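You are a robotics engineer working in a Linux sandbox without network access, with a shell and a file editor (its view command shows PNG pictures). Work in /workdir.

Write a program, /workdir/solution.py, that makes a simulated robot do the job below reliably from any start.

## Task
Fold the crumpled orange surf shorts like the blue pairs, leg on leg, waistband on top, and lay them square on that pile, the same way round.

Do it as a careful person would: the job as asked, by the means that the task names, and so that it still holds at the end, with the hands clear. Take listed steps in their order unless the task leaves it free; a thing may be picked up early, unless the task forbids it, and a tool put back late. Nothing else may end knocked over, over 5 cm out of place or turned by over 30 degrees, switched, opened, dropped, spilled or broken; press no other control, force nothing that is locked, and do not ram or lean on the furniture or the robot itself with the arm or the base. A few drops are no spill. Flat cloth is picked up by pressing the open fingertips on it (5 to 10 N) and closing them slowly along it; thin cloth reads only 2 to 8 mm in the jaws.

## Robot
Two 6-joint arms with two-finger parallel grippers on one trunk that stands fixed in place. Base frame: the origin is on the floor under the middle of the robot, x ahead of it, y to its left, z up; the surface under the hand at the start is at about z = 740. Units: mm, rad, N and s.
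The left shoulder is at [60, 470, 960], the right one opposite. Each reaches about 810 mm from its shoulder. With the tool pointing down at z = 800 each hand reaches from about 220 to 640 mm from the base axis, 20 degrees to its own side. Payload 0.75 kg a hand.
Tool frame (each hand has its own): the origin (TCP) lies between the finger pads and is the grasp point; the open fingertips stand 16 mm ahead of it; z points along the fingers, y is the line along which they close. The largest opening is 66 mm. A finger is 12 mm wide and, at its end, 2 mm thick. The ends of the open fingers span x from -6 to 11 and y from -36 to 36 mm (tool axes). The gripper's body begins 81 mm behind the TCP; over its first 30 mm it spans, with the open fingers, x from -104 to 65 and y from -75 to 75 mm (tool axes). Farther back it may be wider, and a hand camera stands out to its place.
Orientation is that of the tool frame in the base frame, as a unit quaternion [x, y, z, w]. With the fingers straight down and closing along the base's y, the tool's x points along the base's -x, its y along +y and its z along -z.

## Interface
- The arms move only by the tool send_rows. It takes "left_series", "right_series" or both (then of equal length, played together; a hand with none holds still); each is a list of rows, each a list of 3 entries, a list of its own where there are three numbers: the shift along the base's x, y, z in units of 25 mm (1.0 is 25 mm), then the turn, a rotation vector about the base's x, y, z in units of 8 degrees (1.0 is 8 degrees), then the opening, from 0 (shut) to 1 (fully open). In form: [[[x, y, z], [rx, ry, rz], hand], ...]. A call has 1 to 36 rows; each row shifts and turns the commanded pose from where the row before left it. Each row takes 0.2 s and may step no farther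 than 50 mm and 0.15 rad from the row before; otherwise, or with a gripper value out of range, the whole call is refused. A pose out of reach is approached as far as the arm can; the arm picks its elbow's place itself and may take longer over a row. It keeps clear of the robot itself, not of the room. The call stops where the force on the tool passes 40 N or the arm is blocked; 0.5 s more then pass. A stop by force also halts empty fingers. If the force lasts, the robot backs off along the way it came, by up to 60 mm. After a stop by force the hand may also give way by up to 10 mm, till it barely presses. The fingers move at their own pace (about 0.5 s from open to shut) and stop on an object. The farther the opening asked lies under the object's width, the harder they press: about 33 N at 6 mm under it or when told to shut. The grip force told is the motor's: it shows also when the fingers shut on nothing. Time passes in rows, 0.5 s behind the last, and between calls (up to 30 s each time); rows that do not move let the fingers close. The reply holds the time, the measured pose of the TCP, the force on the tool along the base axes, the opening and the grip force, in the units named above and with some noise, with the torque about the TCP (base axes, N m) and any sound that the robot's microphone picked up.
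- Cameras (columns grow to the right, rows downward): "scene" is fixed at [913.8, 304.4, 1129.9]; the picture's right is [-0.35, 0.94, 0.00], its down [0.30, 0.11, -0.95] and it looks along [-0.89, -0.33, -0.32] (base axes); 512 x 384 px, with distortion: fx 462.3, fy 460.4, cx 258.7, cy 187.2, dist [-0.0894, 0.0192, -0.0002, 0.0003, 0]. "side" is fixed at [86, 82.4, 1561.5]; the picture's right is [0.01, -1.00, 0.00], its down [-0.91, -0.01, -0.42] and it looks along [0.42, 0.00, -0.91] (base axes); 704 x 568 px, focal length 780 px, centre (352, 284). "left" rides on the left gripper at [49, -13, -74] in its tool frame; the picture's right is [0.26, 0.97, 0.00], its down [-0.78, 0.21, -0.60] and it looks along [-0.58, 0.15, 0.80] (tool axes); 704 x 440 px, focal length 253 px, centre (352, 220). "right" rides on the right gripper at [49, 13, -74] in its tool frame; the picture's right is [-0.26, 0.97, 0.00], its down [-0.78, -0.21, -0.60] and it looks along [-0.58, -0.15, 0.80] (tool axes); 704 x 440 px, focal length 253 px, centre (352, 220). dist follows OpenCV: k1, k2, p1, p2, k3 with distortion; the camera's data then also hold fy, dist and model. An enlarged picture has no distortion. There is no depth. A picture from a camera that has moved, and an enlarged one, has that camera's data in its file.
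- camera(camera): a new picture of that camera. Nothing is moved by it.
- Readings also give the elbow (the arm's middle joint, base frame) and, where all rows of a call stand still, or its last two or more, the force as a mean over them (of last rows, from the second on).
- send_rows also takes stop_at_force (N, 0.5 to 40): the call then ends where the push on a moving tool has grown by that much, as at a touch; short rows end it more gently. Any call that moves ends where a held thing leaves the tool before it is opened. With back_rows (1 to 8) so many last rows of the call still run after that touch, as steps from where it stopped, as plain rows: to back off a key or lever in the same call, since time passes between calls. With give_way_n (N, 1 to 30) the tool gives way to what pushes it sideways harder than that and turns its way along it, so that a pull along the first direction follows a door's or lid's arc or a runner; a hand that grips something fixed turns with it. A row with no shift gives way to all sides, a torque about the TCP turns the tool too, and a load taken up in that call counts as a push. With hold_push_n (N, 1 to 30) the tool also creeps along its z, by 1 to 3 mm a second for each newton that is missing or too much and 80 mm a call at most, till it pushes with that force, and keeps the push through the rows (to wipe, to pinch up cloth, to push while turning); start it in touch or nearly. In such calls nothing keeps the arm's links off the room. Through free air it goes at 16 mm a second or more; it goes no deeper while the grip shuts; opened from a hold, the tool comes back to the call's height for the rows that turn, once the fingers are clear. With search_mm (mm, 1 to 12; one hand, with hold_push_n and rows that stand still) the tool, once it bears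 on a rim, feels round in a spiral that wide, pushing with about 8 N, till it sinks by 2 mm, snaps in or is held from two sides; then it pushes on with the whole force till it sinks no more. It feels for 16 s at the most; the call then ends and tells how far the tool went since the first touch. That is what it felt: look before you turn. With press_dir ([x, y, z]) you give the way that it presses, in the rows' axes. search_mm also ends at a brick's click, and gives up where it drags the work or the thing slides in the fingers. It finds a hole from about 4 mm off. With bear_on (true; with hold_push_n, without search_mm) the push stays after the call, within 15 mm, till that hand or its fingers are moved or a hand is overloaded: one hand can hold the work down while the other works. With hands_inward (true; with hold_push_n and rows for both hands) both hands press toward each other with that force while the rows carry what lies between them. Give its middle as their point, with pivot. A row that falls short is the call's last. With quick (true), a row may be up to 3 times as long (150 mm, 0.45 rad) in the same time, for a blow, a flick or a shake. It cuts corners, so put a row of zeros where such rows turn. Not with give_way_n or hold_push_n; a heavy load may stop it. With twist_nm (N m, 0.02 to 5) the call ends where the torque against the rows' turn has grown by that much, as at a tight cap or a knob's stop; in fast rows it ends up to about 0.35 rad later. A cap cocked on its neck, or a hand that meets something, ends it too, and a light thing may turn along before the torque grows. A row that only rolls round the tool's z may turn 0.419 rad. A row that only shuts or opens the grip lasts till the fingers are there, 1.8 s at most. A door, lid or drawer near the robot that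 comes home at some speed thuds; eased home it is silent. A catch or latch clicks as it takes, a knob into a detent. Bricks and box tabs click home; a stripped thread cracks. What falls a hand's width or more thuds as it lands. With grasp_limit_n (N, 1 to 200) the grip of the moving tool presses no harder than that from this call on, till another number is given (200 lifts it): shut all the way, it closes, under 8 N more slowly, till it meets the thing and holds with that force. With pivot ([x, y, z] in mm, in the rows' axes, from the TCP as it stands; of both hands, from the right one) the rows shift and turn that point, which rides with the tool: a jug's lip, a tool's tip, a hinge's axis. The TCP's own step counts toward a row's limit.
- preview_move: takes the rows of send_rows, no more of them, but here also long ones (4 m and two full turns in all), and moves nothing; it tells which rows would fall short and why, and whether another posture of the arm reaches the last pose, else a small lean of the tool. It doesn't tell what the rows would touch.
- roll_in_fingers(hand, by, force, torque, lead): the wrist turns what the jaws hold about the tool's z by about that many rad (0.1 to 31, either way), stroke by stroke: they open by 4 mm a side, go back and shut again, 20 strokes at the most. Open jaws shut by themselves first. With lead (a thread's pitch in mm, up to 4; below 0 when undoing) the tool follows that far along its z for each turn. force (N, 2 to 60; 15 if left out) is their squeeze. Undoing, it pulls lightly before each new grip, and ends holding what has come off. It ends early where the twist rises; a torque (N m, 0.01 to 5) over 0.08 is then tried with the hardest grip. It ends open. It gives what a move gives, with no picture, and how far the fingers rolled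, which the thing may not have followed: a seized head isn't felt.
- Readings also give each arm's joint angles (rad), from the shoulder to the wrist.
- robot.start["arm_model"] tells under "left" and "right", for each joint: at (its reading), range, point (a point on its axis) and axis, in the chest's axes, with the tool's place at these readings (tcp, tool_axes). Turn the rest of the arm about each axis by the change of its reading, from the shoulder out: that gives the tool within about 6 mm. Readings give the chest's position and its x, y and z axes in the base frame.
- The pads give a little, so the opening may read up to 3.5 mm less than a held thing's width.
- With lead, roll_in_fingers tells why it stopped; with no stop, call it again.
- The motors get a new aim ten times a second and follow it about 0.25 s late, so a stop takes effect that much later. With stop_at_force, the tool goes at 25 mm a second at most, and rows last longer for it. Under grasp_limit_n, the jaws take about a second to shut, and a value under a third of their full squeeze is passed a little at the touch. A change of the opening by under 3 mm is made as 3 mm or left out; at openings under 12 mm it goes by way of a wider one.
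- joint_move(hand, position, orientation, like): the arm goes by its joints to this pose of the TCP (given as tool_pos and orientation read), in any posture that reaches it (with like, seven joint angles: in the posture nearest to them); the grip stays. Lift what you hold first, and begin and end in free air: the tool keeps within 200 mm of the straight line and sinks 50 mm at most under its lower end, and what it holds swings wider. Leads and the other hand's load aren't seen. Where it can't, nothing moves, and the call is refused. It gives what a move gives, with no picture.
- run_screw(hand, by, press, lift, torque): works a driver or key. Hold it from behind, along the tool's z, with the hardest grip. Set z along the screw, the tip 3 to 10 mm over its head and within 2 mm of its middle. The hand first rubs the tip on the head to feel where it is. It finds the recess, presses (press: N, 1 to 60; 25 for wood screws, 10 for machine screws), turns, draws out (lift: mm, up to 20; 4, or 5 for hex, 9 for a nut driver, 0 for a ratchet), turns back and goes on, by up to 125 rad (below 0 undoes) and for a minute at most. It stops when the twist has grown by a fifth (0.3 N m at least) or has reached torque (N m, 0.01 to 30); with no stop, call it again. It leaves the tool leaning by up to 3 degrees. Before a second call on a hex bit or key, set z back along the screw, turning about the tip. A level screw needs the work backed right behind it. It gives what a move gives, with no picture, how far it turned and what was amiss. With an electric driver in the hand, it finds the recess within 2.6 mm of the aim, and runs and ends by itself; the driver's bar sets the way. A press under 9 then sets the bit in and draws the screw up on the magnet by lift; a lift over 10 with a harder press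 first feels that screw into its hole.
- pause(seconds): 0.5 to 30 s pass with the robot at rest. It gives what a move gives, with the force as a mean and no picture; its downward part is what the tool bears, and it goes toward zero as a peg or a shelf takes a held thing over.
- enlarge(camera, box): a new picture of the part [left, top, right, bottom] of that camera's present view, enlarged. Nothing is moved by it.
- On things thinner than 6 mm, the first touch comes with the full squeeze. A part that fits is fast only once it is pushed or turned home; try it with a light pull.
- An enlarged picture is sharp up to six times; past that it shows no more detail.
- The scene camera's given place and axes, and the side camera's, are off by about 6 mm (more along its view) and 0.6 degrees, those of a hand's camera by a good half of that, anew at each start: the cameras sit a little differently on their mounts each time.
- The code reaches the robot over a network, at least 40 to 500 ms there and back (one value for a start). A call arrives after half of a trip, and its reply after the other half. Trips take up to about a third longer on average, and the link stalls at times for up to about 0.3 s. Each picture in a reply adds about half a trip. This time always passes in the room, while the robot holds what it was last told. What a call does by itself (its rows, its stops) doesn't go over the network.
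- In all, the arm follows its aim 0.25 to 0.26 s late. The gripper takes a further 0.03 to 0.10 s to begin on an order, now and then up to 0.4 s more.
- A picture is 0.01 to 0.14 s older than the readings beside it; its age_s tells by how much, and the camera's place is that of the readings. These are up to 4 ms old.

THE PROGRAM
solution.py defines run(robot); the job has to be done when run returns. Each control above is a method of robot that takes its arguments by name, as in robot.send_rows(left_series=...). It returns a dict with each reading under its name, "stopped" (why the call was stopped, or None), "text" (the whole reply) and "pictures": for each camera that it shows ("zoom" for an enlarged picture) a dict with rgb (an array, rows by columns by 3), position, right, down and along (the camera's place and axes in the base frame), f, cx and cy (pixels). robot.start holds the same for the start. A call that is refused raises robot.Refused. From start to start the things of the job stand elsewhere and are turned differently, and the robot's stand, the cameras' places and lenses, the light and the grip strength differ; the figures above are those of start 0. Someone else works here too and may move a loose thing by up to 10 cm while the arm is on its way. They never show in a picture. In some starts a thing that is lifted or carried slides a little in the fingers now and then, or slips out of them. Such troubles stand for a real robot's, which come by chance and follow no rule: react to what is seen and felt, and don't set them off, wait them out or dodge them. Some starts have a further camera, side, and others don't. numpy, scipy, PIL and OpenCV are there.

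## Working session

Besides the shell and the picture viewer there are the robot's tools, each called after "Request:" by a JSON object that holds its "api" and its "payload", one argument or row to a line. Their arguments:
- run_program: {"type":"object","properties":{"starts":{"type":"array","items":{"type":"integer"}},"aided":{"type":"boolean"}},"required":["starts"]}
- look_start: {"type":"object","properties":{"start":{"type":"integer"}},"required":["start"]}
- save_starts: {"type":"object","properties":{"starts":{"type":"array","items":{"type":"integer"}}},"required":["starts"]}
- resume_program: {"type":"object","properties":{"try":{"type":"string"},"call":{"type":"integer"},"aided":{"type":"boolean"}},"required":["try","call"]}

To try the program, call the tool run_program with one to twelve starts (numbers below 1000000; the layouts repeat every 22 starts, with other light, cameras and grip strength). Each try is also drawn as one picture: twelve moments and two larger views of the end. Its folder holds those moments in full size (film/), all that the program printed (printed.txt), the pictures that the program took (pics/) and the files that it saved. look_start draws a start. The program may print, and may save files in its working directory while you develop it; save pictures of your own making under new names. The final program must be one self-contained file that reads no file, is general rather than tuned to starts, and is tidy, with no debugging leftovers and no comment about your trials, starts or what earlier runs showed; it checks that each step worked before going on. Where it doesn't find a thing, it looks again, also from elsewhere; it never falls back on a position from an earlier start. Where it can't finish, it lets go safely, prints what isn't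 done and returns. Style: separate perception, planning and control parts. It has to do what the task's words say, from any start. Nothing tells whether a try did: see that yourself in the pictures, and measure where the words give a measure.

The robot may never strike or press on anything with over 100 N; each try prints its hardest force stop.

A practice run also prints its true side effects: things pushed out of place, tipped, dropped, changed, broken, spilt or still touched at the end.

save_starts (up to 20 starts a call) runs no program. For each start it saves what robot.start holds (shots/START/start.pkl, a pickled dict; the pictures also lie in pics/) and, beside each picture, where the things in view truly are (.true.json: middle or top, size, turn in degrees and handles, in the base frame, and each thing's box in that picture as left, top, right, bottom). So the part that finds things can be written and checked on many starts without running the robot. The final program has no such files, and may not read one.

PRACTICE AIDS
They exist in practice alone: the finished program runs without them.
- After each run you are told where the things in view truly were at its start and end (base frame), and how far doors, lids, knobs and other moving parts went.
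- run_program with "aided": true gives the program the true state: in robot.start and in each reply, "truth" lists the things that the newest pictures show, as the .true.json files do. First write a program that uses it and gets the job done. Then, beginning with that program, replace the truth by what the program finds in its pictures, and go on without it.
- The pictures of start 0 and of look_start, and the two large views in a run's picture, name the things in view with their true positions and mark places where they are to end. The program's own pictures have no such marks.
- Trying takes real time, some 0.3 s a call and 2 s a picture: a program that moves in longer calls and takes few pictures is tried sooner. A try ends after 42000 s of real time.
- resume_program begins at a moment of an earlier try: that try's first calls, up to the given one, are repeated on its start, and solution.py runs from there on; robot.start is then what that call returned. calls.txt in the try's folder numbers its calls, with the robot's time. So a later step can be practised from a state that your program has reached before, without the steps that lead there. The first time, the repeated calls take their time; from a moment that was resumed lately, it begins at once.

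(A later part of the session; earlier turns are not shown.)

Request:
{"api": "run_program", "payload": {
  "starts": [21,13,9,19,3,6,15,18,7,14,11,1],
  "aided": true
}}

```text
start 21: the program ran to its end; ended at 126 s after 116 calls; force stops 0; side effects: none; picture: runs/036_start21/film.png
truly, at the start (base frame, mm): orange surf shorts middle [482.0, 81.0, 767.0], its own corners (two of the hem, then the upper outer ends) [[515.0, 34.0, 741.0], [541.0, 155.0, 741.0], [529.0, 99.0, 753.0], [568.0, 58.0, 741.0]], the middle of its top edge [542.0, 210.0, 773.0], 24% lying open; folded blue shorts middle [436.0, -360.0, 764.0], turned -89.0 degrees; folded blue shorts middle [428.0, -363.0, 748.0], turned -91.0 degrees
truly, at the end (base frame, mm): orange surf shorts middle [411.0, -57.0, 756.0], its own corners (two of the hem, then the upper outer ends) [[539.0, -287.0, 780.0], [511.0, -302.0, 776.0], [484.0, 165.0, 745.0], [476.0, 174.0, 774.0]], the middle of its top edge [300.0, 187.0, 763.0], 49% lying open; folded blue shorts middle [436.0, -360.0, 764.0], turned -89.0 degrees; folded blue shorts middle [428.0, -363.0, 748.0], turned -91.0 degrees
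variant 0 2 1 0 46; pile 294 -204 err 15 10, 10 -6, -6 -10; draw 0 -86; waist True 4.7/6; pinch lean 2 4.7/6 3.6/33; 
 half t83 turn -1 x 288 gap 327 W -2 181 O 452 288 side 466 | err N -10 1 W -5 10 O 442 248 , 471 229 dW 22 top 810; wipe z 762; 
 half t100 turn -2 x 292 gap 321 W 2 184 O 466 297 side 478 | err N -12 0 W -5 10 O 453 264 , 470 239 dW 19 top 814; wipe z 762; draw 0 84; LET GO; Not done: the shorts do not lie leg on leg

start 13: the program ran to its end; ended at 99 s after 84 calls; force stops 0; side effects: none; picture: runs/036_start13/film.png
truly, at the start (base frame, mm): orange surf shorts middle [498.0, 135.0, 767.0], its own corners (two of the hem, then the upper outer ends) [[531.0, 88.0, 741.0], [556.0, 210.0, 741.0], [545.0, 153.0, 753.0], [584.0, 112.0, 741.0]], the middle of its top edge [557.0, 265.0, 774.0], 24% lying open; folded blue shorts middle [486.0, -360.0, 764.0], turned -89.0 degrees; folded blue shorts middle [478.0, -363.0, 748.0], turned -91.0 degrees
truly, at the end (base frame, mm): orange surf shorts middle [453.0, -99.0, 759.0], its own corners (two of the hem, then the upper outer ends) [[548.0, -295.0, 778.0], [542.0, -309.0, 798.0], [526.0, 120.0, 745.0], [537.0, 121.0, 758.0]], the middle of its top edge [365.0, 139.0, 775.0], 45% lying open; folded blue shorts middle [486.0, -360.0, 764.0], turned -89.0 degrees; folded blue shorts middle [478.0, -363.0, 748.0], turned -91.0 degrees
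variant 1 1 2 40 46; pile 344 -204 err 8 8, 2 -1, -1 -8; draw -21 -163; waist True 4.6/24; pinch lean 0 4.6/24 4.6/24; LET GO; Not done: the shorts do not lie leg on leg

start 9: the program ran to its end; ended at 97 s after 78 calls; force stops 0; side effects: none; picture: runs/036_start9/film.png
truly, at the start (base frame, mm): orange surf shorts middle [478.0, 160.0, 767.0], its own corners (two of the hem, then the upper outer ends) [[530.0, 135.0, 741.0], [491.0, 253.0, 741.0], [510.0, 199.0, 753.0], [564.0, 183.0, 741.0]], the middle of its top edge [465.0, 302.0, 774.0], 24% lying open; folded blue shorts middle [436.0, -310.0, 764.0], turned -89.0 degrees; folded blue shorts middle [428.0, -313.0, 748.0], turned -91.0 degrees
truly, at the end (base frame, mm): orange surf shorts middle [400.0, -32.0, 757.0], its own corners (two of the hem, then the upper outer ends) [[532.0, -226.0, 775.0], [493.0, -232.0, 795.0], [470.0, 184.0, 744.0], [460.0, 199.0, 774.0]], the middle of its top edge [290.0, 202.0, 767.0], 48% lying open; folded blue shorts middle [436.0, -310.0, 764.0], turned -89.0 degrees; folded blue shorts middle [428.0, -313.0, 748.0], turned -91.0 degrees
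variant 2 1 2 0 46; pile 294 -154 err 1 19, 6 5, -1 2; draw -1 -93; waist True 5.2/12; pinch lean 2 4.4/32 3.1/32; LET GO; Not done: the shorts do not lie leg on leg

start 19: the program ran to its end; ended at 79 s after 78 calls; force stops 0; side effects: none; picture: runs/036_start19/film.png
truly, at the start (base frame, mm): orange surf shorts middle [452.0, 200.0, 767.0], its own corners (two of the hem, then the upper outer ends) [[504.0, 173.0, 741.0], [469.0, 293.0, 741.0], [486.0, 237.0, 753.0], [539.0, 219.0, 741.0]], the middle of its top edge [445.0, 342.0, 773.0], 24% lying open; folded blue shorts middle [436.0, -310.0, 764.0], turned -89.0 degrees; folded blue shorts middle [428.0, -313.0, 748.0], turned -91.0 degrees
truly, at the end (base frame, mm): orange surf shorts middle [392.0, -31.0, 757.0], its own corners (two of the hem, then the upper outer ends) [[499.0, -229.0, 790.0], [510.0, -267.0, 787.0], [475.0, 182.0, 750.0], [457.0, 187.0, 776.0]], the middle of its top edge [296.0, 205.0, 764.0], 46% lying open; folded blue shorts middle [436.0, -310.0, 764.0], turned -89.0 degrees; folded blue shorts middle [428.0, -313.0, 748.0], turned -91.0 degrees
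variant 3 2 2 40 46; pile 294 -154 err 1 20, 5 7, 6 -5; draw 0 -119; waist True 6.3/2; pinch lean 6 6.3/3 10.5/20; LET GO; Not done: the shorts do not lie leg on leg

start 3: the program ran to its end; ended at 169 s after 146 calls; force stops 0; side effects: none; picture: runs/036_start3/film.png
truly, at the start (base frame, mm): orange surf shorts middle [474.0, 66.0, 767.0], its own corners (two of the hem, then the upper outer ends) [[513.0, 24.0, 741.0], [522.0, 148.0, 741.0], [519.0, 90.0, 753.0], [562.0, 54.0, 741.0]], the middle of its top edge [516.0, 203.0, 773.0], 24% lying open; folded blue shorts middle [436.0, -360.0, 764.0], turned -89.0 degrees; folded blue shorts middle [428.0, -363.0, 748.0], turned -91.0 degrees
truly, at the end (base frame, mm): orange surf shorts middle [406.0, -326.0, 782.0], its own corners (two of the hem, then the upper outer ends) [[477.0, -488.0, 774.0], [475.0, -466.0, 785.0], [577.0, -341.0, 778.0], [568.0, -365.0, 793.0]], the middle of its top edge [542.0, -187.0, 805.0], 32% lying open
variant 4 1 2 0 46; pile 294 -204 err -5 17, 4 10, 10 -10; waist True 6.7/2; pinch lean 14 4.2/24 3.6/8; 
 half t65 turn -1 x 292 gap 346 W -2 188 O 451 287 side 464 | err N -9 4 W 8 6 O 450 257 , 455 268 dW 17 top 808; wipe z 762; draw 0 59; 
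 half t86 turn -3 x 296 gap 387 W -3 186 O 473 301 side 490 | err N -5 7 W 5 9 O 478 274 , 465 273 dW 14 top 803; pinch lean 4 12.0/23 5.9/19; LET GO 11.5/22 5.0/16; 
 half t113 turn 2 x 300 gap 355 W 22 188 O 422 269 side 408 | err N -14 11 W 2 15 O 418 247 , 428 245 dW 21 top 807; wipe z 762; draw 0 50; 
 half t133 turn 1 x 299 gap 378 W 6 187 O 466 297 side 473 | err N -12 9 W -0 11 O 469 285 , 453 255 dW 15 top 794; pinch lean 18 11.2/24 8.7/24; span 229 10.6/24 7.3/22; laid 7.3/22; 
h 211 142 th 50 N None / 208 -205 L234; h 141 230 th 31 N 260 -121 / 247 -111 L119; h 91 259 th 20 N 274 -72 / 254 -70 L62; h 60 268 th 15 N 266 -43 / 257 -43 L37; h 29 270 th 13 N 271 -20 / 251 -19 L26; h 27 275 th 13 N 268 -19 / 248 -13 L5; 
 over 24 -8 27 -20 true 21 2 17 -23 off | box -21 15, 17 294, 273 163, 258 -17 | O 178 286, O 176 264, W 280 141, W 271 165, N 248 -14 top 812 t 168.0; LET GO; Not done: the shorts lie folded on the pile, but off its near edge by 24 mm, left edge by 27 mm

start 6: the program ran to its end; ended at 152 s after 129 calls; force stops 0; side effects: none; picture: runs/036_start6/film.png
truly, at the start (base frame, mm): orange surf shorts middle [447.0, 39.0, 767.0], its own corners (two of the hem, then the upper outer ends) [[496.0, 9.0, 741.0], [471.0, 130.0, 741.0], [483.0, 74.0, 753.0], [535.0, 52.0, 741.0]], the middle of its top edge [450.0, 181.0, 773.0], 24% lying open
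truly, at the end (base frame, mm): orange surf shorts middle [376.0, 5.0, 748.0], its own corners (two of the hem, then the upper outer ends) [[480.0, -212.0, 746.0], [463.0, -241.0, 752.0], [468.0, 220.0, 750.0], [455.0, 216.0, 779.0]], the middle of its top edge [300.0, 245.0, 773.0], 48% lying open; folded blue shorts middle [436.0, -410.0, 764.0], turned -89.0 degrees; folded blue shorts middle [428.0, -413.0, 748.0], turned -91.0 degrees
variant 5 1 2 40 46; pile 294 -254 err -12 10, 1 9, 10 -7; LET GO; LET GO; waist True 4.2/31; pinch lean 0 4.2/32 3.8/32; LET GO; Not done: the shorts do not lie leg on leg

start 15: the program ran to its end; ended at 67 s after 64 calls; force stops 0; side effects: none; picture: runs/036_start15/film.png
truly, at the start (base frame, mm): orange surf shorts middle [465.0, 72.0, 767.0], its own corners (two of the hem, then the upper outer ends) [[511.0, 37.0, 741.0], [497.0, 160.0, 741.0], [504.0, 103.0, 753.0], [554.0, 77.0, 741.0]], the middle of its top edge [481.0, 213.0, 773.0], 24% lying open; folded blue shorts middle [436.0, -410.0, 764.0], turned -89.0 degrees; folded blue shorts middle [428.0, -413.0, 748.0], turned -91.0 degrees
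truly, at the end (base frame, mm): orange surf shorts middle [404.0, -23.0, 749.0], its own corners (two of the hem, then the upper outer ends) [[496.0, -244.0, 760.0], [480.0, -227.0, 766.0], [495.0, 196.0, 748.0], [471.0, 201.0, 774.0]], the middle of its top edge [312.0, 214.0, 765.0], 45% lying open; folded blue shorts middle [436.0, -410.0, 764.0], turned -89.0 degrees; folded blue shorts middle [428.0, -413.0, 748.0], turned -91.0 degrees
variant 6 2 2 0 46; pile 294 -254 err 6 4, 7 -2, -1 -7; waist True 4.2/5; pinch lean 0 4.2/5 6.8/14; LET GO; Not done: the shorts do not lie leg on leg

start 18: the program ran to its end; ended at 91 s after 73 calls; force stops 0; side effects: none; picture: runs/036_start18/film.png
truly, at the start (base frame, mm): orange surf shorts middle [476.0, 23.0, 767.0], its own corners (two of the hem, then the upper outer ends) [[518.0, -17.0, 741.0], [519.0, 108.0, 741.0], [519.0, 50.0, 753.0], [565.0, 17.0, 741.0]], the middle of its top edge [509.0, 162.0, 773.0], 24% lying open; folded blue shorts middle [436.0, -410.0, 764.0], turned -89.0 degrees; folded blue shorts middle [428.0, -413.0, 748.0], turned -91.0 degrees
truly, at the end (base frame, mm): orange surf shorts middle [386.0, -7.0, 748.0], its own corners (two of the hem, then the upper outer ends) [[488.0, -224.0, 745.0], [475.0, -245.0, 750.0], [478.0, 201.0, 749.0], [464.0, 218.0, 773.0]], the middle of its top edge [302.0, 234.0, 768.0], 48% lying open; folded blue shorts middle [436.0, -410.0, 764.0], turned -89.0 degrees; folded blue shorts middle [428.0, -413.0, 748.0], turned -91.0 degrees
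variant 7 1 2 40 46; pile 294 -254 err -10 12, 3 9, 9 -7; waist True 4.3/29; pinch lean 0 4.3/30 6.6/15; LET GO; Not done: the shorts do not lie leg on leg

start 7: the program ran to its end; ended at 81 s after 72 calls; force stops 0; side effects: none; picture: runs/036_start7/film.png
truly, at the start (base frame, mm): orange surf shorts middle [488.0, 18.0, 767.0], its own corners (two of the hem, then the upper outer ends) [[536.0, -14.0, 741.0], [515.0, 108.0, 741.0], [525.0, 51.0, 753.0], [576.0, 28.0, 741.0]], the middle of its top edge [496.0, 160.0, 773.0], 24% lying open; folded blue shorts middle [436.0, -410.0, 764.0], turned -89.0 degrees; folded blue shorts middle [428.0, -413.0, 748.0], turned -91.0 degrees
truly, at the end (base frame, mm): orange surf shorts middle [390.0, -17.0, 749.0], its own corners (two of the hem, then the upper outer ends) [[496.0, -239.0, 773.0], [485.0, -229.0, 758.0], [476.0, 202.0, 749.0], [455.0, 210.0, 775.0]], the middle of its top edge [304.0, 209.0, 762.0], 46% lying open; folded blue shorts middle [431.0, -408.0, 764.0], turned -82.0 degrees; folded blue shorts middle [428.0, -413.0, 748.0], turned -91.0 degrees
variant 8 1 2 0 46; pile 294 -254 err 9 2, 7 -6, -5 -11; waist True 3.5/29; pinch lean 0 3.5/29 6.2/20; PILE MOVED 57 -5 2; LET GO; Not done: the shorts do not lie leg on leg

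start 14: the program ran to its end; ended at 92 s after 79 calls; force stops 0; side effects: none; picture: runs/036_start14/film.png
truly, at the start (base frame, mm): orange surf shorts middle [448.0, 134.0, 767.0], its own corners (two of the hem, then the upper outer ends) [[486.0, 90.0, 741.0], [499.0, 214.0, 741.0], [494.0, 156.0, 753.0], [536.0, 120.0, 741.0]], the middle of its top edge [495.0, 269.0, 773.0], 24% lying open; shallow washing basket middle [770.0, 550.0, 775.0], turned -90.0 degrees
truly, at the end (base frame, mm): orange surf shorts middle [387.0, -4.0, 748.0], its own corners (two of the hem, then the upper outer ends) [[490.0, -220.0, 746.0], [476.0, -242.0, 750.0], [474.0, 208.0, 747.0], [473.0, 215.0, 775.0]], the middle of its top edge [309.0, 238.0, 770.0], 49% lying open; folded blue shorts middle [436.0, -410.0, 764.0], turned -89.0 degrees; folded blue shorts middle [428.0, -413.0, 748.0], turned -91.0 degrees
variant 9 2 2 40 46; pile 294 -254 err 9 7, 10 -4, -2 -11; draw 13 -119; waist True 4.8/29; pinch lean 0 4.8/29 8.7/3; LET GO; Not done: the shorts do not lie leg on leg

start 11: the program ran to its end; ended at 82 s after 82 calls; force stops 0; side effects: none; picture: runs/036_start11/film.png
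truly, at the start (base frame, mm): orange surf shorts middle [469.0, 63.0, 767.0], its own corners (two of the hem, then the upper outer ends) [[505.0, 19.0, 741.0], [520.0, 143.0, 741.0], [514.0, 85.0, 753.0], [556.0, 48.0, 741.0]], the middle of its top edge [516.0, 198.0, 773.0], 24% lying open; folded blue shorts middle [436.0, -410.0, 764.0], turned -89.0 degrees; folded blue shorts middle [428.0, -413.0, 748.0], turned -91.0 degrees
truly, at the end (base frame, mm): orange surf shorts middle [451.0, 46.0, 746.0], its own corners (two of the hem, then the upper outer ends) [[538.0, -14.0, 741.0], [564.0, -215.0, 754.0], [473.0, 245.0, 745.0], [434.0, 303.0, 763.0]], the middle of its top edge [296.0, 242.0, 755.0], 56% lying open; folded blue shorts middle [436.0, -410.0, 764.0], turned -89.0 degrees; folded blue shorts middle [428.0, -413.0, 748.0], turned -91.0 degrees
variant 10 1 2 0 46; pile 294 -254 err 1 6, 3 2, 5 -8; waist True 5.3/14; pinch lean 12 5.3/14 3.4/4; LET GO; Not done: the shorts do not lie leg on leg

start 1: the program ran to its end; ended at 66 s after 62 calls; force stops 0; side effects: none; picture: runs/036_start1/film.png
truly, at the start (base frame, mm): orange surf shorts middle [471.0, 75.0, 767.0], its own corners (two of the hem, then the upper outer ends) [[508.0, 32.0, 741.0], [521.0, 155.0, 741.0], [516.0, 98.0, 753.0], [558.0, 61.0, 741.0]], the middle of its top edge [516.0, 210.0, 773.0], 24% lying open
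truly, at the end (base frame, mm): orange surf shorts middle [410.0, -1.0, 748.0], its own corners (two of the hem, then the upper outer ends) [[518.0, -228.0, 763.0], [526.0, -198.0, 763.0], [482.0, 217.0, 748.0], [470.0, 223.0, 781.0]], the middle of its top edge [307.0, 232.0, 770.0], 47% lying open; folded blue shorts middle [436.0, -410.0, 764.0], turned -89.0 degrees; folded blue shorts middle [428.0, -413.0, 748.0], turned -91.0 degrees
variant 11 1 2 40 46; pile 294 -254 err 6 5, 9 -2, -1 -6; waist True 4.0/33; pinch lean 10 4.0/33 3.4/33; LET GO; Not done: the shorts do not lie leg on leg
```

```bash
cd /workdir; cat src/b_perception.py
```

```text
# ---------------------------------------------------------------------------- perception

# The open fingertips in the left camera's picture (the right one's is its mirror image): the
# corner's usual pixel, its depth, the outline around it and a pixel that closes the outline.
FINGERTIPS = (
    ((270, 146), 92.7, [(-28, 3), (0, 0), (-1, 24), (-14, 46)], (-70, 70)),
    ((436, 187), 103.0, [(28, 20), (0, 0), (-11, 20), (-7, 42)], (60, 90)),
)


class View:
    """A hand camera's picture. shift and turn put right where the camera is said to be; what
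    shows nearer to the robot than x = edge is not on the table."""

    def __init__(self, picture, shift=np.zeros(3), turn=np.eye(3), edge=-np.inf):
        axes = np.array([picture[name] for name in ("right", "down", "along")], float)
        self.rgb = np.asarray(picture["rgb"])
        self.position = np.array(picture["position"]) + shift @ axes
        self.axes = axes @ turn.T
        self.edge = edge
        self.focal = picture["f"]
        self.centre = np.array([picture["cx"], picture["cy"]]) - 0.5

    def pixels(self, points):
        local = (np.asarray(points) - self.position) @ self.axes.T
        return self.centre + self.focal * local[..., :2] / np.maximum(local[..., 2:], 1)

    def points(self, pixels, z):
        """Where the rays through these pixels meet the level z."""
        rays = np.c_[(pixels - self.centre) / self.focal, np.ones(len(pixels))] @ self.axes
        return self.position + rays * (z - self.position[2]) / np.minimum(rays[:, 2:], -0.05)

    def patches(self, colour, z):
        """Labels the patches of that colour on the table; the floor tiles are orange too."""
        mask = cv2.morphologyEx(colour(self.rgb).astype(np.uint8), cv2.MORPH_OPEN, np.ones((3, 3)))
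        v, u = np.nonzero(mask)
        mask[v, u] = self.points(np.c_[u, v], z)[:, 0] > self.edge
        return cv2.connectedComponents(mask, connectivity=4)[1]

    def turn_onto(self, seen, true):
        """The turn of the camera that brings the points as seen onto their true places."""
        rays = [np.asarray(points) - self.position for points in (true, seen)]
        rays = [ray / np.linalg.norm(ray, axis=1, keepdims=True) for ray in rays]
        return Rotation.align_vectors(*rays)[0].as_matrix()


def mount_shift(hand, pictures):
    """How far a hand's camera sits off its mount, in its own axes, told by the fingertips."""
    light = np.log(np.max([np.asarray(p["rgb"]).max(axis=2) for p in pictures], axis=0) + 25.0)
    light = light.astype(np.float32)[:, ::1 if hand == LEFT else -1]
    focal, centre = pictures[0]["f"], np.array([pictures[0]["cx"], pictures[0]["cy"]])
    rows, sides = [], []
    for (u, v), depth, line, closing in FINGERTIPS:
        inside, band = np.zeros((2, 121, 121), np.uint8)
        cv2.fillPoly(inside, [np.array(line + [closing]) + 60], 1)
        cv2.polylines(band, [np.array(line) + 60], False, 1, 6)
        bright, dark = band * (1 - inside), band * inside
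        kernel = (bright / bright.sum() - dark / dark.sum()).astype(np.float32)
        score = cv2.matchTemplate(light[v - 88:v + 89, u - 88:u + 89].copy(), kernel, cv2.TM_CCORR)
        offset = np.array(np.unravel_index(score.argmax(), score.shape))[::-1] - 28
        slope = ((u, v) + offset - centre) / focal
        rows += [[1, 0, -slope[0]], [0, 1, -slope[1]]]
        sides += list(-offset * depth / focal)
    shift = np.linalg.lstsq(np.array(rows), np.array(sides), rcond=None)[0]
    return shift * [1 if hand == LEFT else -1, 1, 1]


def channels(rgb):
    return np.moveaxis(cv2.GaussianBlur(rgb, (3, 3), 0).astype(np.float32) + 1, 2, 0)


def orange(rgb):
    """Pixels much redder than the wood; sunlit cloth, whose red is clipped, looks paler."""
    red, green, blue = channels(rgb)
    ratio = green / red
    wood = ratio[(ratio > 0.62) & (ratio < 0.95) & (red > 80) & (blue < 0.9 * green)]
    limit = 0.77 * (np.median(wood) if wood.size > 1000 else 0.75)
    return (ratio < limit + 0.1 * np.clip((red - 240) / 15, 0, 1)) & (red > 75)


def blue(rgb):
    red, green, blue_ = channels(rgb)
    return (blue_ > 1.45 * red) & (blue_ > 1.15 * green) & (blue_ > 45)


def outline(view, colour, around, radius):
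    """The outline, at the height of `around`, of the patch of that colour that lies there."""
    labels = view.patches(colour, around[2])
    grid = np.mgrid[-1:1:41j, -1:1:41j, 0:0:1j].reshape(3, -1).T
    u, v = view.pixels(around + radius * grid[np.linalg.norm(grid, axis=1) < 1]).astype(int).T
    within = (u >= 0) & (u < labels.shape[1]) & (v >= 0) & (v < labels.shape[0])
    votes = np.bincount(labels[v[within], u[within]], minlength=2)[1:]
    if votes.max() < 15:
        return None
    patch = (labels == 1 + votes.argmax()).astype(np.uint8)
    rim = max(cv2.findContours(patch, cv2.RETR_EXTERNAL, cv2.CHAIN_APPROX_NONE)[0], key=len)
    return view.points(rim[:, 0].astype(float), around[2])


def rim_near(view, colour, around, radius):
    """The part of that outline within the radius, or None."""
    rim = outline(view, colour, around, radius)
    if rim is None:
        return None
    rim = rim[np.linalg.norm(rim - around, axis=1) < radius]
    return rim if len(rim) > 15 else None


def corner(rim, first, second):
    """Where the outline's tangents that face these two headings meet."""
    normals = np.array([heading(first)[:2], heading(second)[:2]])
    return at_height(np.linalg.solve(normals, (rim[:, :2] @ normals.T).max(axis=0)), rim[0, 2])


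def farthest(rim, angle):
    return rim[np.argmax(rim @ heading(angle))]


def area(rim):
    return cv2.contourArea(rim[:, :2].astype(np.float32))


@dataclass(frozen=True)
class Landmark:
    """A corner of a coloured thing: the headings that its two sides face, and its height."""

    colour: Callable
    faces: tuple
    z: float

    def on(self, rim, turn):
        return corner(rim, self.faces[0] + turn, self.faces[1] + turn)

    def overall(self, view, around, turn):
        """The corner of the whole patch that lies around there."""
        rim = outline(view, self.colour, at_height(around, self.z), 220)
        return None if rim is None else self.on(rim, turn)

    def close_up(self, view, guess, turn):
        """The corner near the guess; the search follows it a little way."""
        seen = None
        for radius in (140, 70, 70):
            rim = rim_near(view, self.colour, at_height(guess, self.z), radius)
            if rim is not None:
                guess = seen = self.on(rim, turn)
        return seen


WAIST_TIP = Landmark(orange, (60, 120), 761)
HEM_TIPS = Landmark(orange, (160, 210), 751)
FOLD_END = Landmark(orange, (90, 180), 752)
BAND_END = Landmark(orange, (20, 90), 755)
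HEM_END = Landmark(orange, (5, -85), 750)
PILE_NEAR = Landmark(blue, (90, 180), 764)
PILE_FAR = Landmark(blue, (0, 90), 770)
PILE_HIP = Landmark(blue, (180, 258), 764)
PACKET_END = Landmark(orange, (15, 90), 786)


@dataclass(frozen=True)
class Heap:
    """The crumpled shorts: the waistband points to the left and the hems to the robot."""

    waist: np.ndarray
    hems: np.ndarray

    @property
    def turn(self):
        return angle_of(self.waist - self.hems) - 53


def find_heap(view, around):
    rims = [outline(view, orange, at_height(around, mark.z), 200) for mark in (WAIST_TIP, HEM_TIPS)]
    if any(rim is None for rim in rims) or not 30e3 < area(rims[0]) < 110e3:
        return None
    turn = 0.0
    for _ in range(4):
        heap = Heap(WAIST_TIP.on(rims[0], turn), HEM_TIPS.on(rims[1], turn))
        turn = heap.turn
    return heap


# The corner where the waistband is doubled over, seen from above in the heap's own axes: the
# fold, the tip and the band's upper edge; and some points around it that have to be cloth.
BAND_CORNER = np.array([(-22, -30), (-11, -15), (0, 0), (8, -2), (18, -9), (27, -23)], float)
BAND_CLOTH = np.array([(0, -5), (0, -15), (12, -15), (-8, -17), (-28, 5), (-15, 5)], float)
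BAND_HEIGHT = 33.0


def find_band_corner(view, guess, turn, reach):
    """Fits that corner to the picture's edges, within reach of the guess and at its height."""
    margin, count = 80, 4 * reach + 1  # in cells of half a millimetre
    steps = np.arange(-2 * reach - margin, 2 * reach + margin + 1) / 2
    places = guess + np.stack(np.meshgrid(steps, steps, indexing="ij"), -1) @ axes_at(turn)
    plan = cv2.remap(view.rgb, view.pixels(places).astype(np.float32), None, cv2.INTER_LINEAR,
                     borderMode=cv2.BORDER_REPLICATE)
    light = cv2.GaussianBlur(np.log(plan + 20.0), (0, 0), 1.2)
    slope = np.stack(np.gradient(light, axis=(0, 1)), -1)

    def mean_at(values, points):
        cells = np.round(2 * points + margin).astype(int)
        return np.mean([values[i:i + count, j:j + count] for i, j in cells], axis=0)

    score = 0.0
    for a, b in zip(BAND_CORNER, BAND_CORNER[1:]):
        normal = np.array([a[1] - b[1], b[0] - a[0]]) / flat_distance(a, b)
        contrast = np.minimum(np.linalg.norm(slope @ normal, axis=2), 0.08)
        score += flat_distance(a, b) * mean_at(contrast, np.linspace(a, b, 15))
    score *= mean_at(orange(plan), BAND_CLOTH) ** 2
    i, j = np.unravel_index(score.argmax(), score.shape)
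    return places[i + margin, j + margin] if score.max() > 3 else None


@dataclass(frozen=True)
class Half:
    """The shorts leg on leg, waistband to the left, the fold toward the robot: the waistband's
    ends at the fold and away from it, and the outer corner of the hems."""

    fold_end: np.ndarray
    band_end: np.ndarray
    hem_end: np.ndarray

    @classmethod
    def expected_at(cls, fold_end):
        return cls(fold_end, fold_end + [185, 0, 0], fold_end + [290, -455, 0])

    @property
    def turn(self):
        return angle_of(self.hem_end - self.fold_end) + 57.5

    @property
    def side(self):
        return flat_distance(self.band_end, self.hem_end)

    @property
    def in_shape(self):
        return (140 < flat_distance(self.fold_end, self.band_end) < 225 and 380 < self.side < 540
                and 470 < flat_distance(self.fold_end, self.hem_end) < 620)

    def place(self, down, out, z):
        """The point that far down from the waistband and that far out from the fold."""
        return offset(self.fold_end, self.turn, out, -down, z)

    def moved(self, shift):
        return Half(self.fold_end + shift, self.band_end + shift, self.hem_end + shift)


def edge_point(view, guess, facing):
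    """Where the cloth's edge crosses the line that runs through the guess along that heading."""
    rim = rim_near(view, orange, guess, 75)
    if rim is None:
        return None
    rim = rim[np.abs((rim - guess) @ heading(facing + 90)) < 10]
    return guess + ((rim - guess) @ heading(facing)).max() * heading(facing) if len(rim) else None


PILE_SIZE = (278.0, 317.0)


@dataclass(frozen=True)
class Pile:
    """The pile by the ends of its left edge, the leg-on-leg fold, and its near right corner."""

    near: np.ndarray
    far: np.ndarray
    hip: np.ndarray

    @property
    def turn(self):
        return angle_of(self.far - self.near)

    def place(self, along, across, z):
        """The point that far along the left edge and that far to the right of it."""
        return offset(self.near, self.turn, along, -across, z)

    def measure(self, points):
        return (points - self.near) @ axes_at(self.turn).T * [1, -1]

    def moved(self, shift):
        return Pile(self.near + shift, self.far + shift, self.hip + shift)


def find_pile(view, around):
    marks = (PILE_NEAR, PILE_FAR, PILE_HIP)
    rims = [outline(view, blue, at_height(around, mark.z), 220) for mark in marks]
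    if any(rim is None for rim in rims) or area(rims[0]) < 35e3:
        return None
    turn = 0.0
    for _ in range(4):
        pile = Pile(*[mark.on(rim, turn) for mark, rim in zip(marks, rims)])
        turn = pile.turn
    return pile


def find_packet_end(view, guess, turn, pile):
    """The far left corner of the folded shorts; it hangs lower where it is off the pile."""
    for radius in (110, 70):
        z = np.interp(pile.measure(guess)[1], [-60, -35, 0], [762, 778, 790])
        rim = rim_near(view, orange, at_height(guess, z), radius)
        if rim is None:
            return None
        guess = PACKET_END.on(rim[np.linalg.norm(rim - farthest(rim, turn + 50), axis=1) < 55], turn)
    return guess


def overhang(view, pile):
    """How far the folded shorts reach out over each edge of the pile, or None."""
    low, high = (outline(view, orange, pile.place(130, 140, z), 100) for z in (787, 805))
    if low is None or high is None:
        return None
    along, across = pile.measure(low).T
    return {"near": -along.min(), "far": pile.measure(high)[:, 0].max() - PILE_SIZE[0],
            "left": -across.min(), "right": across.max() - PILE_SIZE[1]}
```

```bash
cd /workdir; cat src/c_planning.py
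```

```text
# ------------------------------------------------------------------------------ planning

STRETCH = 586.0  # from the shoulder to the wrist, a little short of the arm's end
FULL_STRETCH = 594.0
LEAST_BEND = 10.0  # of the wrist; when it is straight, the forearm spins


@dataclass(frozen=True)
class Pose:
    """A hand's fingertips. At yaw 0 the fingers close along y. They lean from straight down
    by `out` away from the shoulder and by `across` to the left of that."""

    hand: str
    tip: np.ndarray
    yaw: float
    out: float = 0.0
    across: float = 0.0
    opening: float = 1.0

    @property
    def bearing(self):
        return angle_of(self.tip - SHOULDER[self.hand])

    @property
    def axes(self):
        lean = self.out * heading(self.bearing - 90) + self.across * heading(self.bearing)
        turn = Rotation.from_rotvec(np.radians(lean)) * Rotation.from_rotvec(np.radians(self.yaw * UP))
        return turn.as_matrix() * [-1, 1, -1]

    def but(self, **changes):
        return replace(self, **changes)

    def moved(self, shift, **changes):
        return replace(self, tip=self.tip + shift, **changes)

    def leaning(self, toward, by):
        out, across, _ = by * heading(toward - self.bearing)
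        return self.but(out=out, across=across)

    def pointing_at(self, point):
        way = point - self.tip
        return self.leaning(angle_of(way), np.degrees(np.arctan2(np.hypot(*way[:2]), -way[2])))

    def wrist(self, out):
        """How far out from the shoulder and how far above it the wrist is at that lean."""
        x, y, z = self.tip - SHOULDER[self.hand]
        lean = np.radians(np.hypot(out, self.across))
        per_degree = np.radians(1) * np.sinc(lean / np.pi) * WRIST
        r = np.hypot(np.hypot(x, y) - per_degree * out, per_degree * self.across)
        return r, z + WRIST * np.cos(lean)

    def stretch(self, out):
        """The wrist's distance from the shoulder; low down, the shoulder's stop adds to it."""
        r, z = self.wrist(out)
        return np.maximum(np.hypot(r, z), np.where(z < 60, np.hypot(r - 302.3, z - 46.8) + 296, 0))

    def in_reach(self, limit=STRETCH):
        """This pose, leaning out no more than the arm needs to get there."""
        if self.stretch(self.out) <= limit:
            return self
        outs = np.arange(self.out, 125, 0.25)
        stretches = self.stretch(outs)
        return self.but(out=outs[np.argmax(stretches <= max(limit, stretches.min() + 2))])

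    def reachable(self):
        pose = self.in_reach(FULL_STRETCH)
        r, z = pose.wrist(pose.out)
        forearm = np.degrees(np.arctan2(z, r) - np.arccos(min(np.hypot(r, z) / 606, 1)))
        return pose.stretch(pose.out) <= FULL_STRETCH and forearm + 90 - pose.out >= LEAST_BEND

    def level(self, roll=0.0):
        """This pose with both fingertips at one height, or the right one lower by `roll`. It
        leans along the pads to get there, and the yaw gives way to the reach."""
        off = wrap(2 * (self.yaw - self.bearing)) / 2
        for give in np.linspace(0, off, 12):
            for lean in range(0, 53, 2):
                yaw = self.yaw - give
                way = lean * heading(self.bearing + off - give) + roll * heading(yaw + 90)
                pose = self.but(yaw=yaw).leaning(angle_of(way), np.linalg.norm(way))
                if pose.stretch(pose.out) <= STRETCH:
                    return pose
        return pose

    def toward(self, other, share):
        names = ("tip", "yaw", "out", "across", "opening")
        return self.but(**{name: (1 - share) * getattr(self, name) + share * getattr(other, name)
                           for name in names})


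def pose_from_reading(reading, last):
    """The pose that the hand reads; the yaw's count of turns and the opening are from `last`."""
    axes = Rotation.from_quat(reading[last.hand + "_orientation"]).as_matrix()
    tip = np.array(reading[last.hand + "_tool_pos"]) + TIP * axes[:, 2]
    pose = last.but(tip=tip, yaw=0.0).pointing_at(tip + axes[:, 2])
    x, y, _ = pose.axes.T @ axes[:, 0]
    return pose.but(yaw=wrap(-np.degrees(np.arctan2(y, x)), last.yaw))


def row_between(start, end):
    a, b = start.axes, end.axes
    shift = end.tip - start.tip - TIP * (b[:, 2] - a[:, 2])
    turn = np.degrees(Rotation.from_matrix(b @ a.T).as_rotvec())
    return [(shift / 25).tolist(), (turn / 8).tolist(), float(np.clip(end.opening, 0, 1))]


def steps_between(starts, ends, count, pace):
    """At least `count` steps for each hand, none longer than `pace` plain rows."""
    while True:
        steps = {hand: [] for hand in starts}
        longest = 0.0
        for hand, last in starts.items():
            limit = max(STRETCH, last.stretch(last.out), ends[hand].stretch(ends[hand].out)) + 0.01
            for i in range(1, count + 1):
                pose = starts[hand].toward(ends[hand], i / count).in_reach(limit)
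                row = row_between(last, pose)
                longest = max(longest, np.linalg.norm(row[0]) / 1.98, np.linalg.norm(row[1]) / 1.06)
                steps[hand].append((pose, row))
                last = pose
        if longest <= pace:
            return steps
        count = max(count + 1, int(count * longest / pace))


@dataclass
class Grasp:
    """Where the fingers start to close, the way in to there, and how the hand shifts as they
    close. `correct` makes a better grasp from a close view, or None if it shows no cloth."""

    pose: Pose
    way_in: np.ndarray
    rake: np.ndarray = field(default_factory=lambda: np.zeros(3))
    correct: Callable = None

    def hover(self, height):
        return self.pose.moved(-self.way_in / abs(self.way_in[2]) * height).in_reach()

    def closing(self, share, rise=0.0):
        return self.pose.moved(self.rake * share + rise * UP, opening=self.pose.opening * (1 - share))


def slanted(pose):
    """A way in along the fingers and a little sideways, which keeps the cloth in view."""
    return pose.axes[:, 2] + 0.3 * pose.axes[:, 0] - 0.3 * UP


# Where the hands look from: the first pose, and others for a second look.
TABLE_VIEWS = [Pose(LEFT, np.array(tip, float), yaw).pointing_at(np.array(spot, float))
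               for tip, yaw, spot in (((250, 400, 1200), -25, (290, 60, 760)),
                                      ((280, 300, 1220), 0, (340, 200, 760)),
                                      ((280, 200, 1200), -25, (330, -100, 760)))]
PILE_PLACES = [np.array([295.0, y, 764]) for y in (-220, -100, -340)]
ASIDE = {LEFT: Pose(LEFT, np.array([330.0, 400, 960]), 0),
         RIGHT: Pose(RIGHT, np.array([330.0, -620, 1000]), 0)}


def pile_view(near):
    """From high up, for a pile with that near left corner."""
    tip = offset(near, 0, -95, -158, 1200)
    return Pose(RIGHT, tip, 15).pointing_at(offset(near, 0, 25, -118, 760))


def watch_pose(pile):
    """The camera looks along the pile's left edge, so that heights hardly shift what it sees."""
    return Pose(LEFT, pile.place(-40, -50, 1080), 45, 54, 26)


def plan_draw_nearer(heap):
    """Where to press on the heap and how to shift it for the right hand; None if it reaches."""
    if flat_distance(heap.hems, SHOULDER[RIGHT]) < 622:
        return None
    x = np.clip(heap.hems[0], 300, 325)
    y = SHOULDER[RIGHT][1] + np.sqrt(560 ** 2 - (x - SHOULDER[RIGHT][0]) ** 2)
    press = Pose(LEFT, offset(heap.hems, heap.turn, 132, 14, 737), 90)
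    return press, np.array([x, y, heap.hems[2]]) - heap.hems


def spatula(corner_, turn, depth, z, opening=1.0):
    """The left hand, tipped over, with its lower fingertip that deep under the band's corner."""
    lean = np.radians(55)
    to_middle = 33 * opening * (np.cos(lean) * heading(turn - 90) + np.sin(lean) * UP)
    tip = offset(corner_, turn, 5, -depth, z) + to_middle
    return Pose(LEFT, tip, turn, opening=opening).leaning(turn - 90, 55)


def hems_grasp(tips, turn, z):
    """Both inner hems between the fingers. Where the hand has to lean over to get there, its
    lower finger rakes them toward the other one."""
    pose = Pose(RIGHT, offset(tips, turn, 25, 2, z), turn + 15)
    level, rake = pose.level(), np.zeros(3)
    if np.hypot(level.out, level.across) <= 26 and abs(level.yaw - pose.yaw) < 1:
        pose = level
    else:
        pose = pose.in_reach()
        slope = abs(pose.axes[2, 1])
        rake = 14 * min(1, slope / 0.3) * heading(turn + 105) - 31 * slope * UP
        pose = pose.but(out=pose.moved(rake).in_reach().out).moved((33 * slope + 1) * UP)

    def correct(view):
        seen = HEM_TIPS.close_up(view, tips, turn)
        return None if seen is None else hems_grasp(seen, turn, z)

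    return Grasp(pose, slanted(pose), rake, correct)


# Leg on leg, the shorts lie this far from the pile's left edge (measured at the waistband):
# clear of it, or where the right hand could not reach their hip so, with the hems on the pile.
GAP_CLEAR, GAP_ON_PILE, GAP_FOR_HIP = 480.0, 335.0, 385.0
HALF_SPAN = 422.0  # between the hands at the waistband and at the hems


def lies_clear(pile):
    return pile.near[1] + GAP_CLEAR + 0.9 * (pile.near[0] - 297) < 258


def plan_leg_on_leg(pile):
    """Up till the shorts hang free, out, and down toward the robot, which draws them flat."""
    middle = pile.near[1] + (GAP_CLEAR if lies_clear(pile) else GAP_ON_PILE) - 229

    def hands(out, z, yaw, span=HALF_SPAN):
        x = min(pile.near[0] + 15 + out, 705)
        left = Pose(LEFT, np.array([x, middle + span / 2, z]), yaw, opening=0).leaning(-90, 45)
        return left, Pose(RIGHT, np.array([x, middle - span / 2, z + 25]), 85, opening=0)

    return [(1, *hands(250, 1150, -90, HALF_SPAN - 22)), (3, *hands(385, 1085, -90)),
            (3, *hands(350, 1000, -90)), (8, *hands(85, 815, -70)), (4, *hands(0, 760, -45))]


def plan_wipe(half, pile):
    """Where the left hand holds the shorts down, and where the right one's stroke starts and
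    ends. The stroke stays on one side of the pile's edge."""
    step = half.place(0, 190, 0)[1] - pile.place(190, 0, 0)[1]
    course, down, length, z = half.turn - 60, 360, 85, 730
    if step < 435:
        down, z = max(down, step + 38), z + 32
    else:
        length = min(length, (step - 25 - down) / np.cos(np.radians(30)))
    start = Pose(RIGHT, half.place(down, 195, z), course + 180).level()
    pin = Pose(LEFT, half.place(150, 95, 722), 90).level()
    return pin, start, start.moved(length * heading(course)).level()


FOLD_AT = 265.0  # the fold across the hips: how far down from the waistband,
HIP_AT = 288.0  # and how far from the band's outer end the right hand takes it
HIP_INSET = 46.0


def fold_grasp(edge):
    """The leg-on-leg fold at that point, one finger on the table beside it."""
    pose = Pose(LEFT, offset(edge, 0, 12, 0, 731), 90, opening=0.7).level()

    def correct(view):
        seen = edge_point(view, edge, 180)
        return None if seen is None else fold_grasp(seen)

    return Grasp(pose, slanted(pose), 10 * heading(pose.yaw - 90), correct)


def hip_grasp(edge, band_end, z):
    """Both legs just inside the side seam, which runs through about that point."""
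    def along_seam(point):
        short = HIP_AT - flat_distance(point - [HIP_INSET, 0, 0], band_end)
        return point + short * heading(-78)

    edge = along_seam(along_seam(edge))
    pose = Pose(RIGHT, offset(edge, 0, -HIP_INSET, 0, z), 0).level()

    def correct(view):
        seen = edge_point(view, edge, 0)
        return None if seen is None else hip_grasp(seen, band_end, z)

    return Grasp(pose, pose.axes[:, 2] - 0.3 * UP, correct=correct)


SLANT = 42.0  # the left arm reaches the pile's near corner only, so the shorts land turned


def hands_across(fold, span, turn, low):
    """The hands that carry the fold across the hips; the right one is lower by `low`."""
    while not Pose(LEFT, fold, 0).reachable():
        fold = fold + [0, 2, 0]
    hip = offset(fold, turn, 25 - low, -span, fold[2] - low)
    return (Pose(LEFT, fold, turn, opening=0),
            Pose(RIGHT, hip, turn - 90, opening=0).leaning(turn, 25 - low))


def plan_hang(fold, span, pile):
    top = np.array([pile.near[0] + 45, fold[1] + 40, 1065])
    return [(3, *hands_across(offset(fold, 0, 10, 15, 900), span, 90, 25)),
            (5, *hands_across(top, span, 90, 25))]


def plan_lay(span, pile):
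    """The legs touch down first; drawn toward the robot, the waistband comes to lie on them."""
    turn = pile.turn + SLANT
    return [(rows, *hands_across(pile.place(66, -8, z) + back * heading(turn), span, turn, low))
            for rows, back, z, low in ((10, 255, 1075, 25), (3, 245, 985, 25), (6, 120, 900, 15),
                                       (4, 45, 850, 5), (3, 0, 822, 0))]


# The folded shorts follow the corner that they are towed by as a trailer follows its hitch.
TRAILER_LENGTH = 236.0
TRAILER_SKEW = 10.5  # from the direction of their far left corner to that of the axle
GRIP_ALONG = 30.0  # from their near edge to the grip,
END_ALONG = 243.0  # and from the grip to their far edge
MARGIN = 5.0  # they are a little narrower than the pile
TOW_HEIGHT = 805.0


@dataclass(frozen=True)
class Packet:
    """The folded shorts in tow: the grip, how far it is from their left edge, and their turn."""

    grip: np.ndarray
    width: float
    turn: float

    @property
    def diagonal(self):
        return np.degrees(np.arctan2(self.width, END_ALONG))

    @property
    def end(self):
        return offset(self.grip, self.turn, END_ALONG, self.width, PACKET_END.z)

    def bend(self, goal):
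        """The angle between a tow toward the goal and a straight one."""
        return wrap(self.turn + self.diagonal + TRAILER_SKEW - angle_of(self.grip - goal))

    def towed(self, goal):
        bend = self.bend(goal)
        decay = np.exp(-flat_distance(self.grip, goal) / TRAILER_LENGTH)
        left = 2 * np.degrees(np.arctan(np.tan(np.radians(bend / 2)) * decay))
        return Packet(goal, self.width, self.turn + left - bend)

    def with_end(self, end, pile):
        """Turned to where its far left corner was seen. Across the pile the camera measures
        better than along it, so that alone counts once the shorts are nearly square."""
        across = pile.measure(self.grip)[1] - pile.measure(end)[1]
        by_side = np.degrees(np.arcsin(np.clip(across / np.hypot(self.width, END_ALONG), -1, 1)))
        by_both = angle_of(end - self.grip) - pile.turn
        share = np.clip((65 - max(by_side, by_both)) / 10, 0, 1)
        return replace(self, turn=pile.turn + share * by_side + (1 - share) * by_both - self.diagonal)

    def hand(self, pile, lead):
        lean = np.clip((pile.measure(self.grip)[0] - 60) / 6, 0, 30)
        return Pose(RIGHT, self.grip + lead, self.turn - 90, opening=0).leaning(self.turn, lean).in_reach()


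def plan_tow(packet, pile):
    """Three way points that bring the packet square onto the pile, and never push it."""
    goal = offset(pile.hip, pile.turn, GRIP_ALONG, 280 - MARGIN - packet.width, TOW_HEIGHT)

    def way_points(values):
        return [at_height(point, TOW_HEIGHT) for point in values.reshape(3, 2)]

    def costs(values):
        state, terms = packet, []
        for point in way_points(values):
            step = point - state.grip
            pushing = max(0, abs(state.bend(point)) - 88) * min(1, np.linalg.norm(step) / 10)
            terms += [pushing / 3, *step[:2] / 70]
            state = state.towed(point)
        miss = pile.measure(state.grip) - pile.measure(goal)
        return terms + [miss[0] / 3, miss[1] / 6, (pile.measure(state.end)[1] - MARGIN) / 5]

    straight = np.linspace(packet.grip, goal, 4)[1:, :2].ravel()
    return way_points(least_squares(costs, straight, diff_step=1e-3).x)


def along_path(points, length):
    """Points about 20 mm apart on the first so many millimetres of that path."""
    marks = np.cumsum([0] + [flat_distance(a, b) for a, b in zip(points, points[1:])])
    stops = np.linspace(0, length, int(length / 20) + 2)[1:]
    return np.array([np.interp(stops, marks, values) for values in np.transpose(points)]).T


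def path_length(points):
    return sum(flat_distance(a, b) for a, b in zip(points, points[1:]))
```

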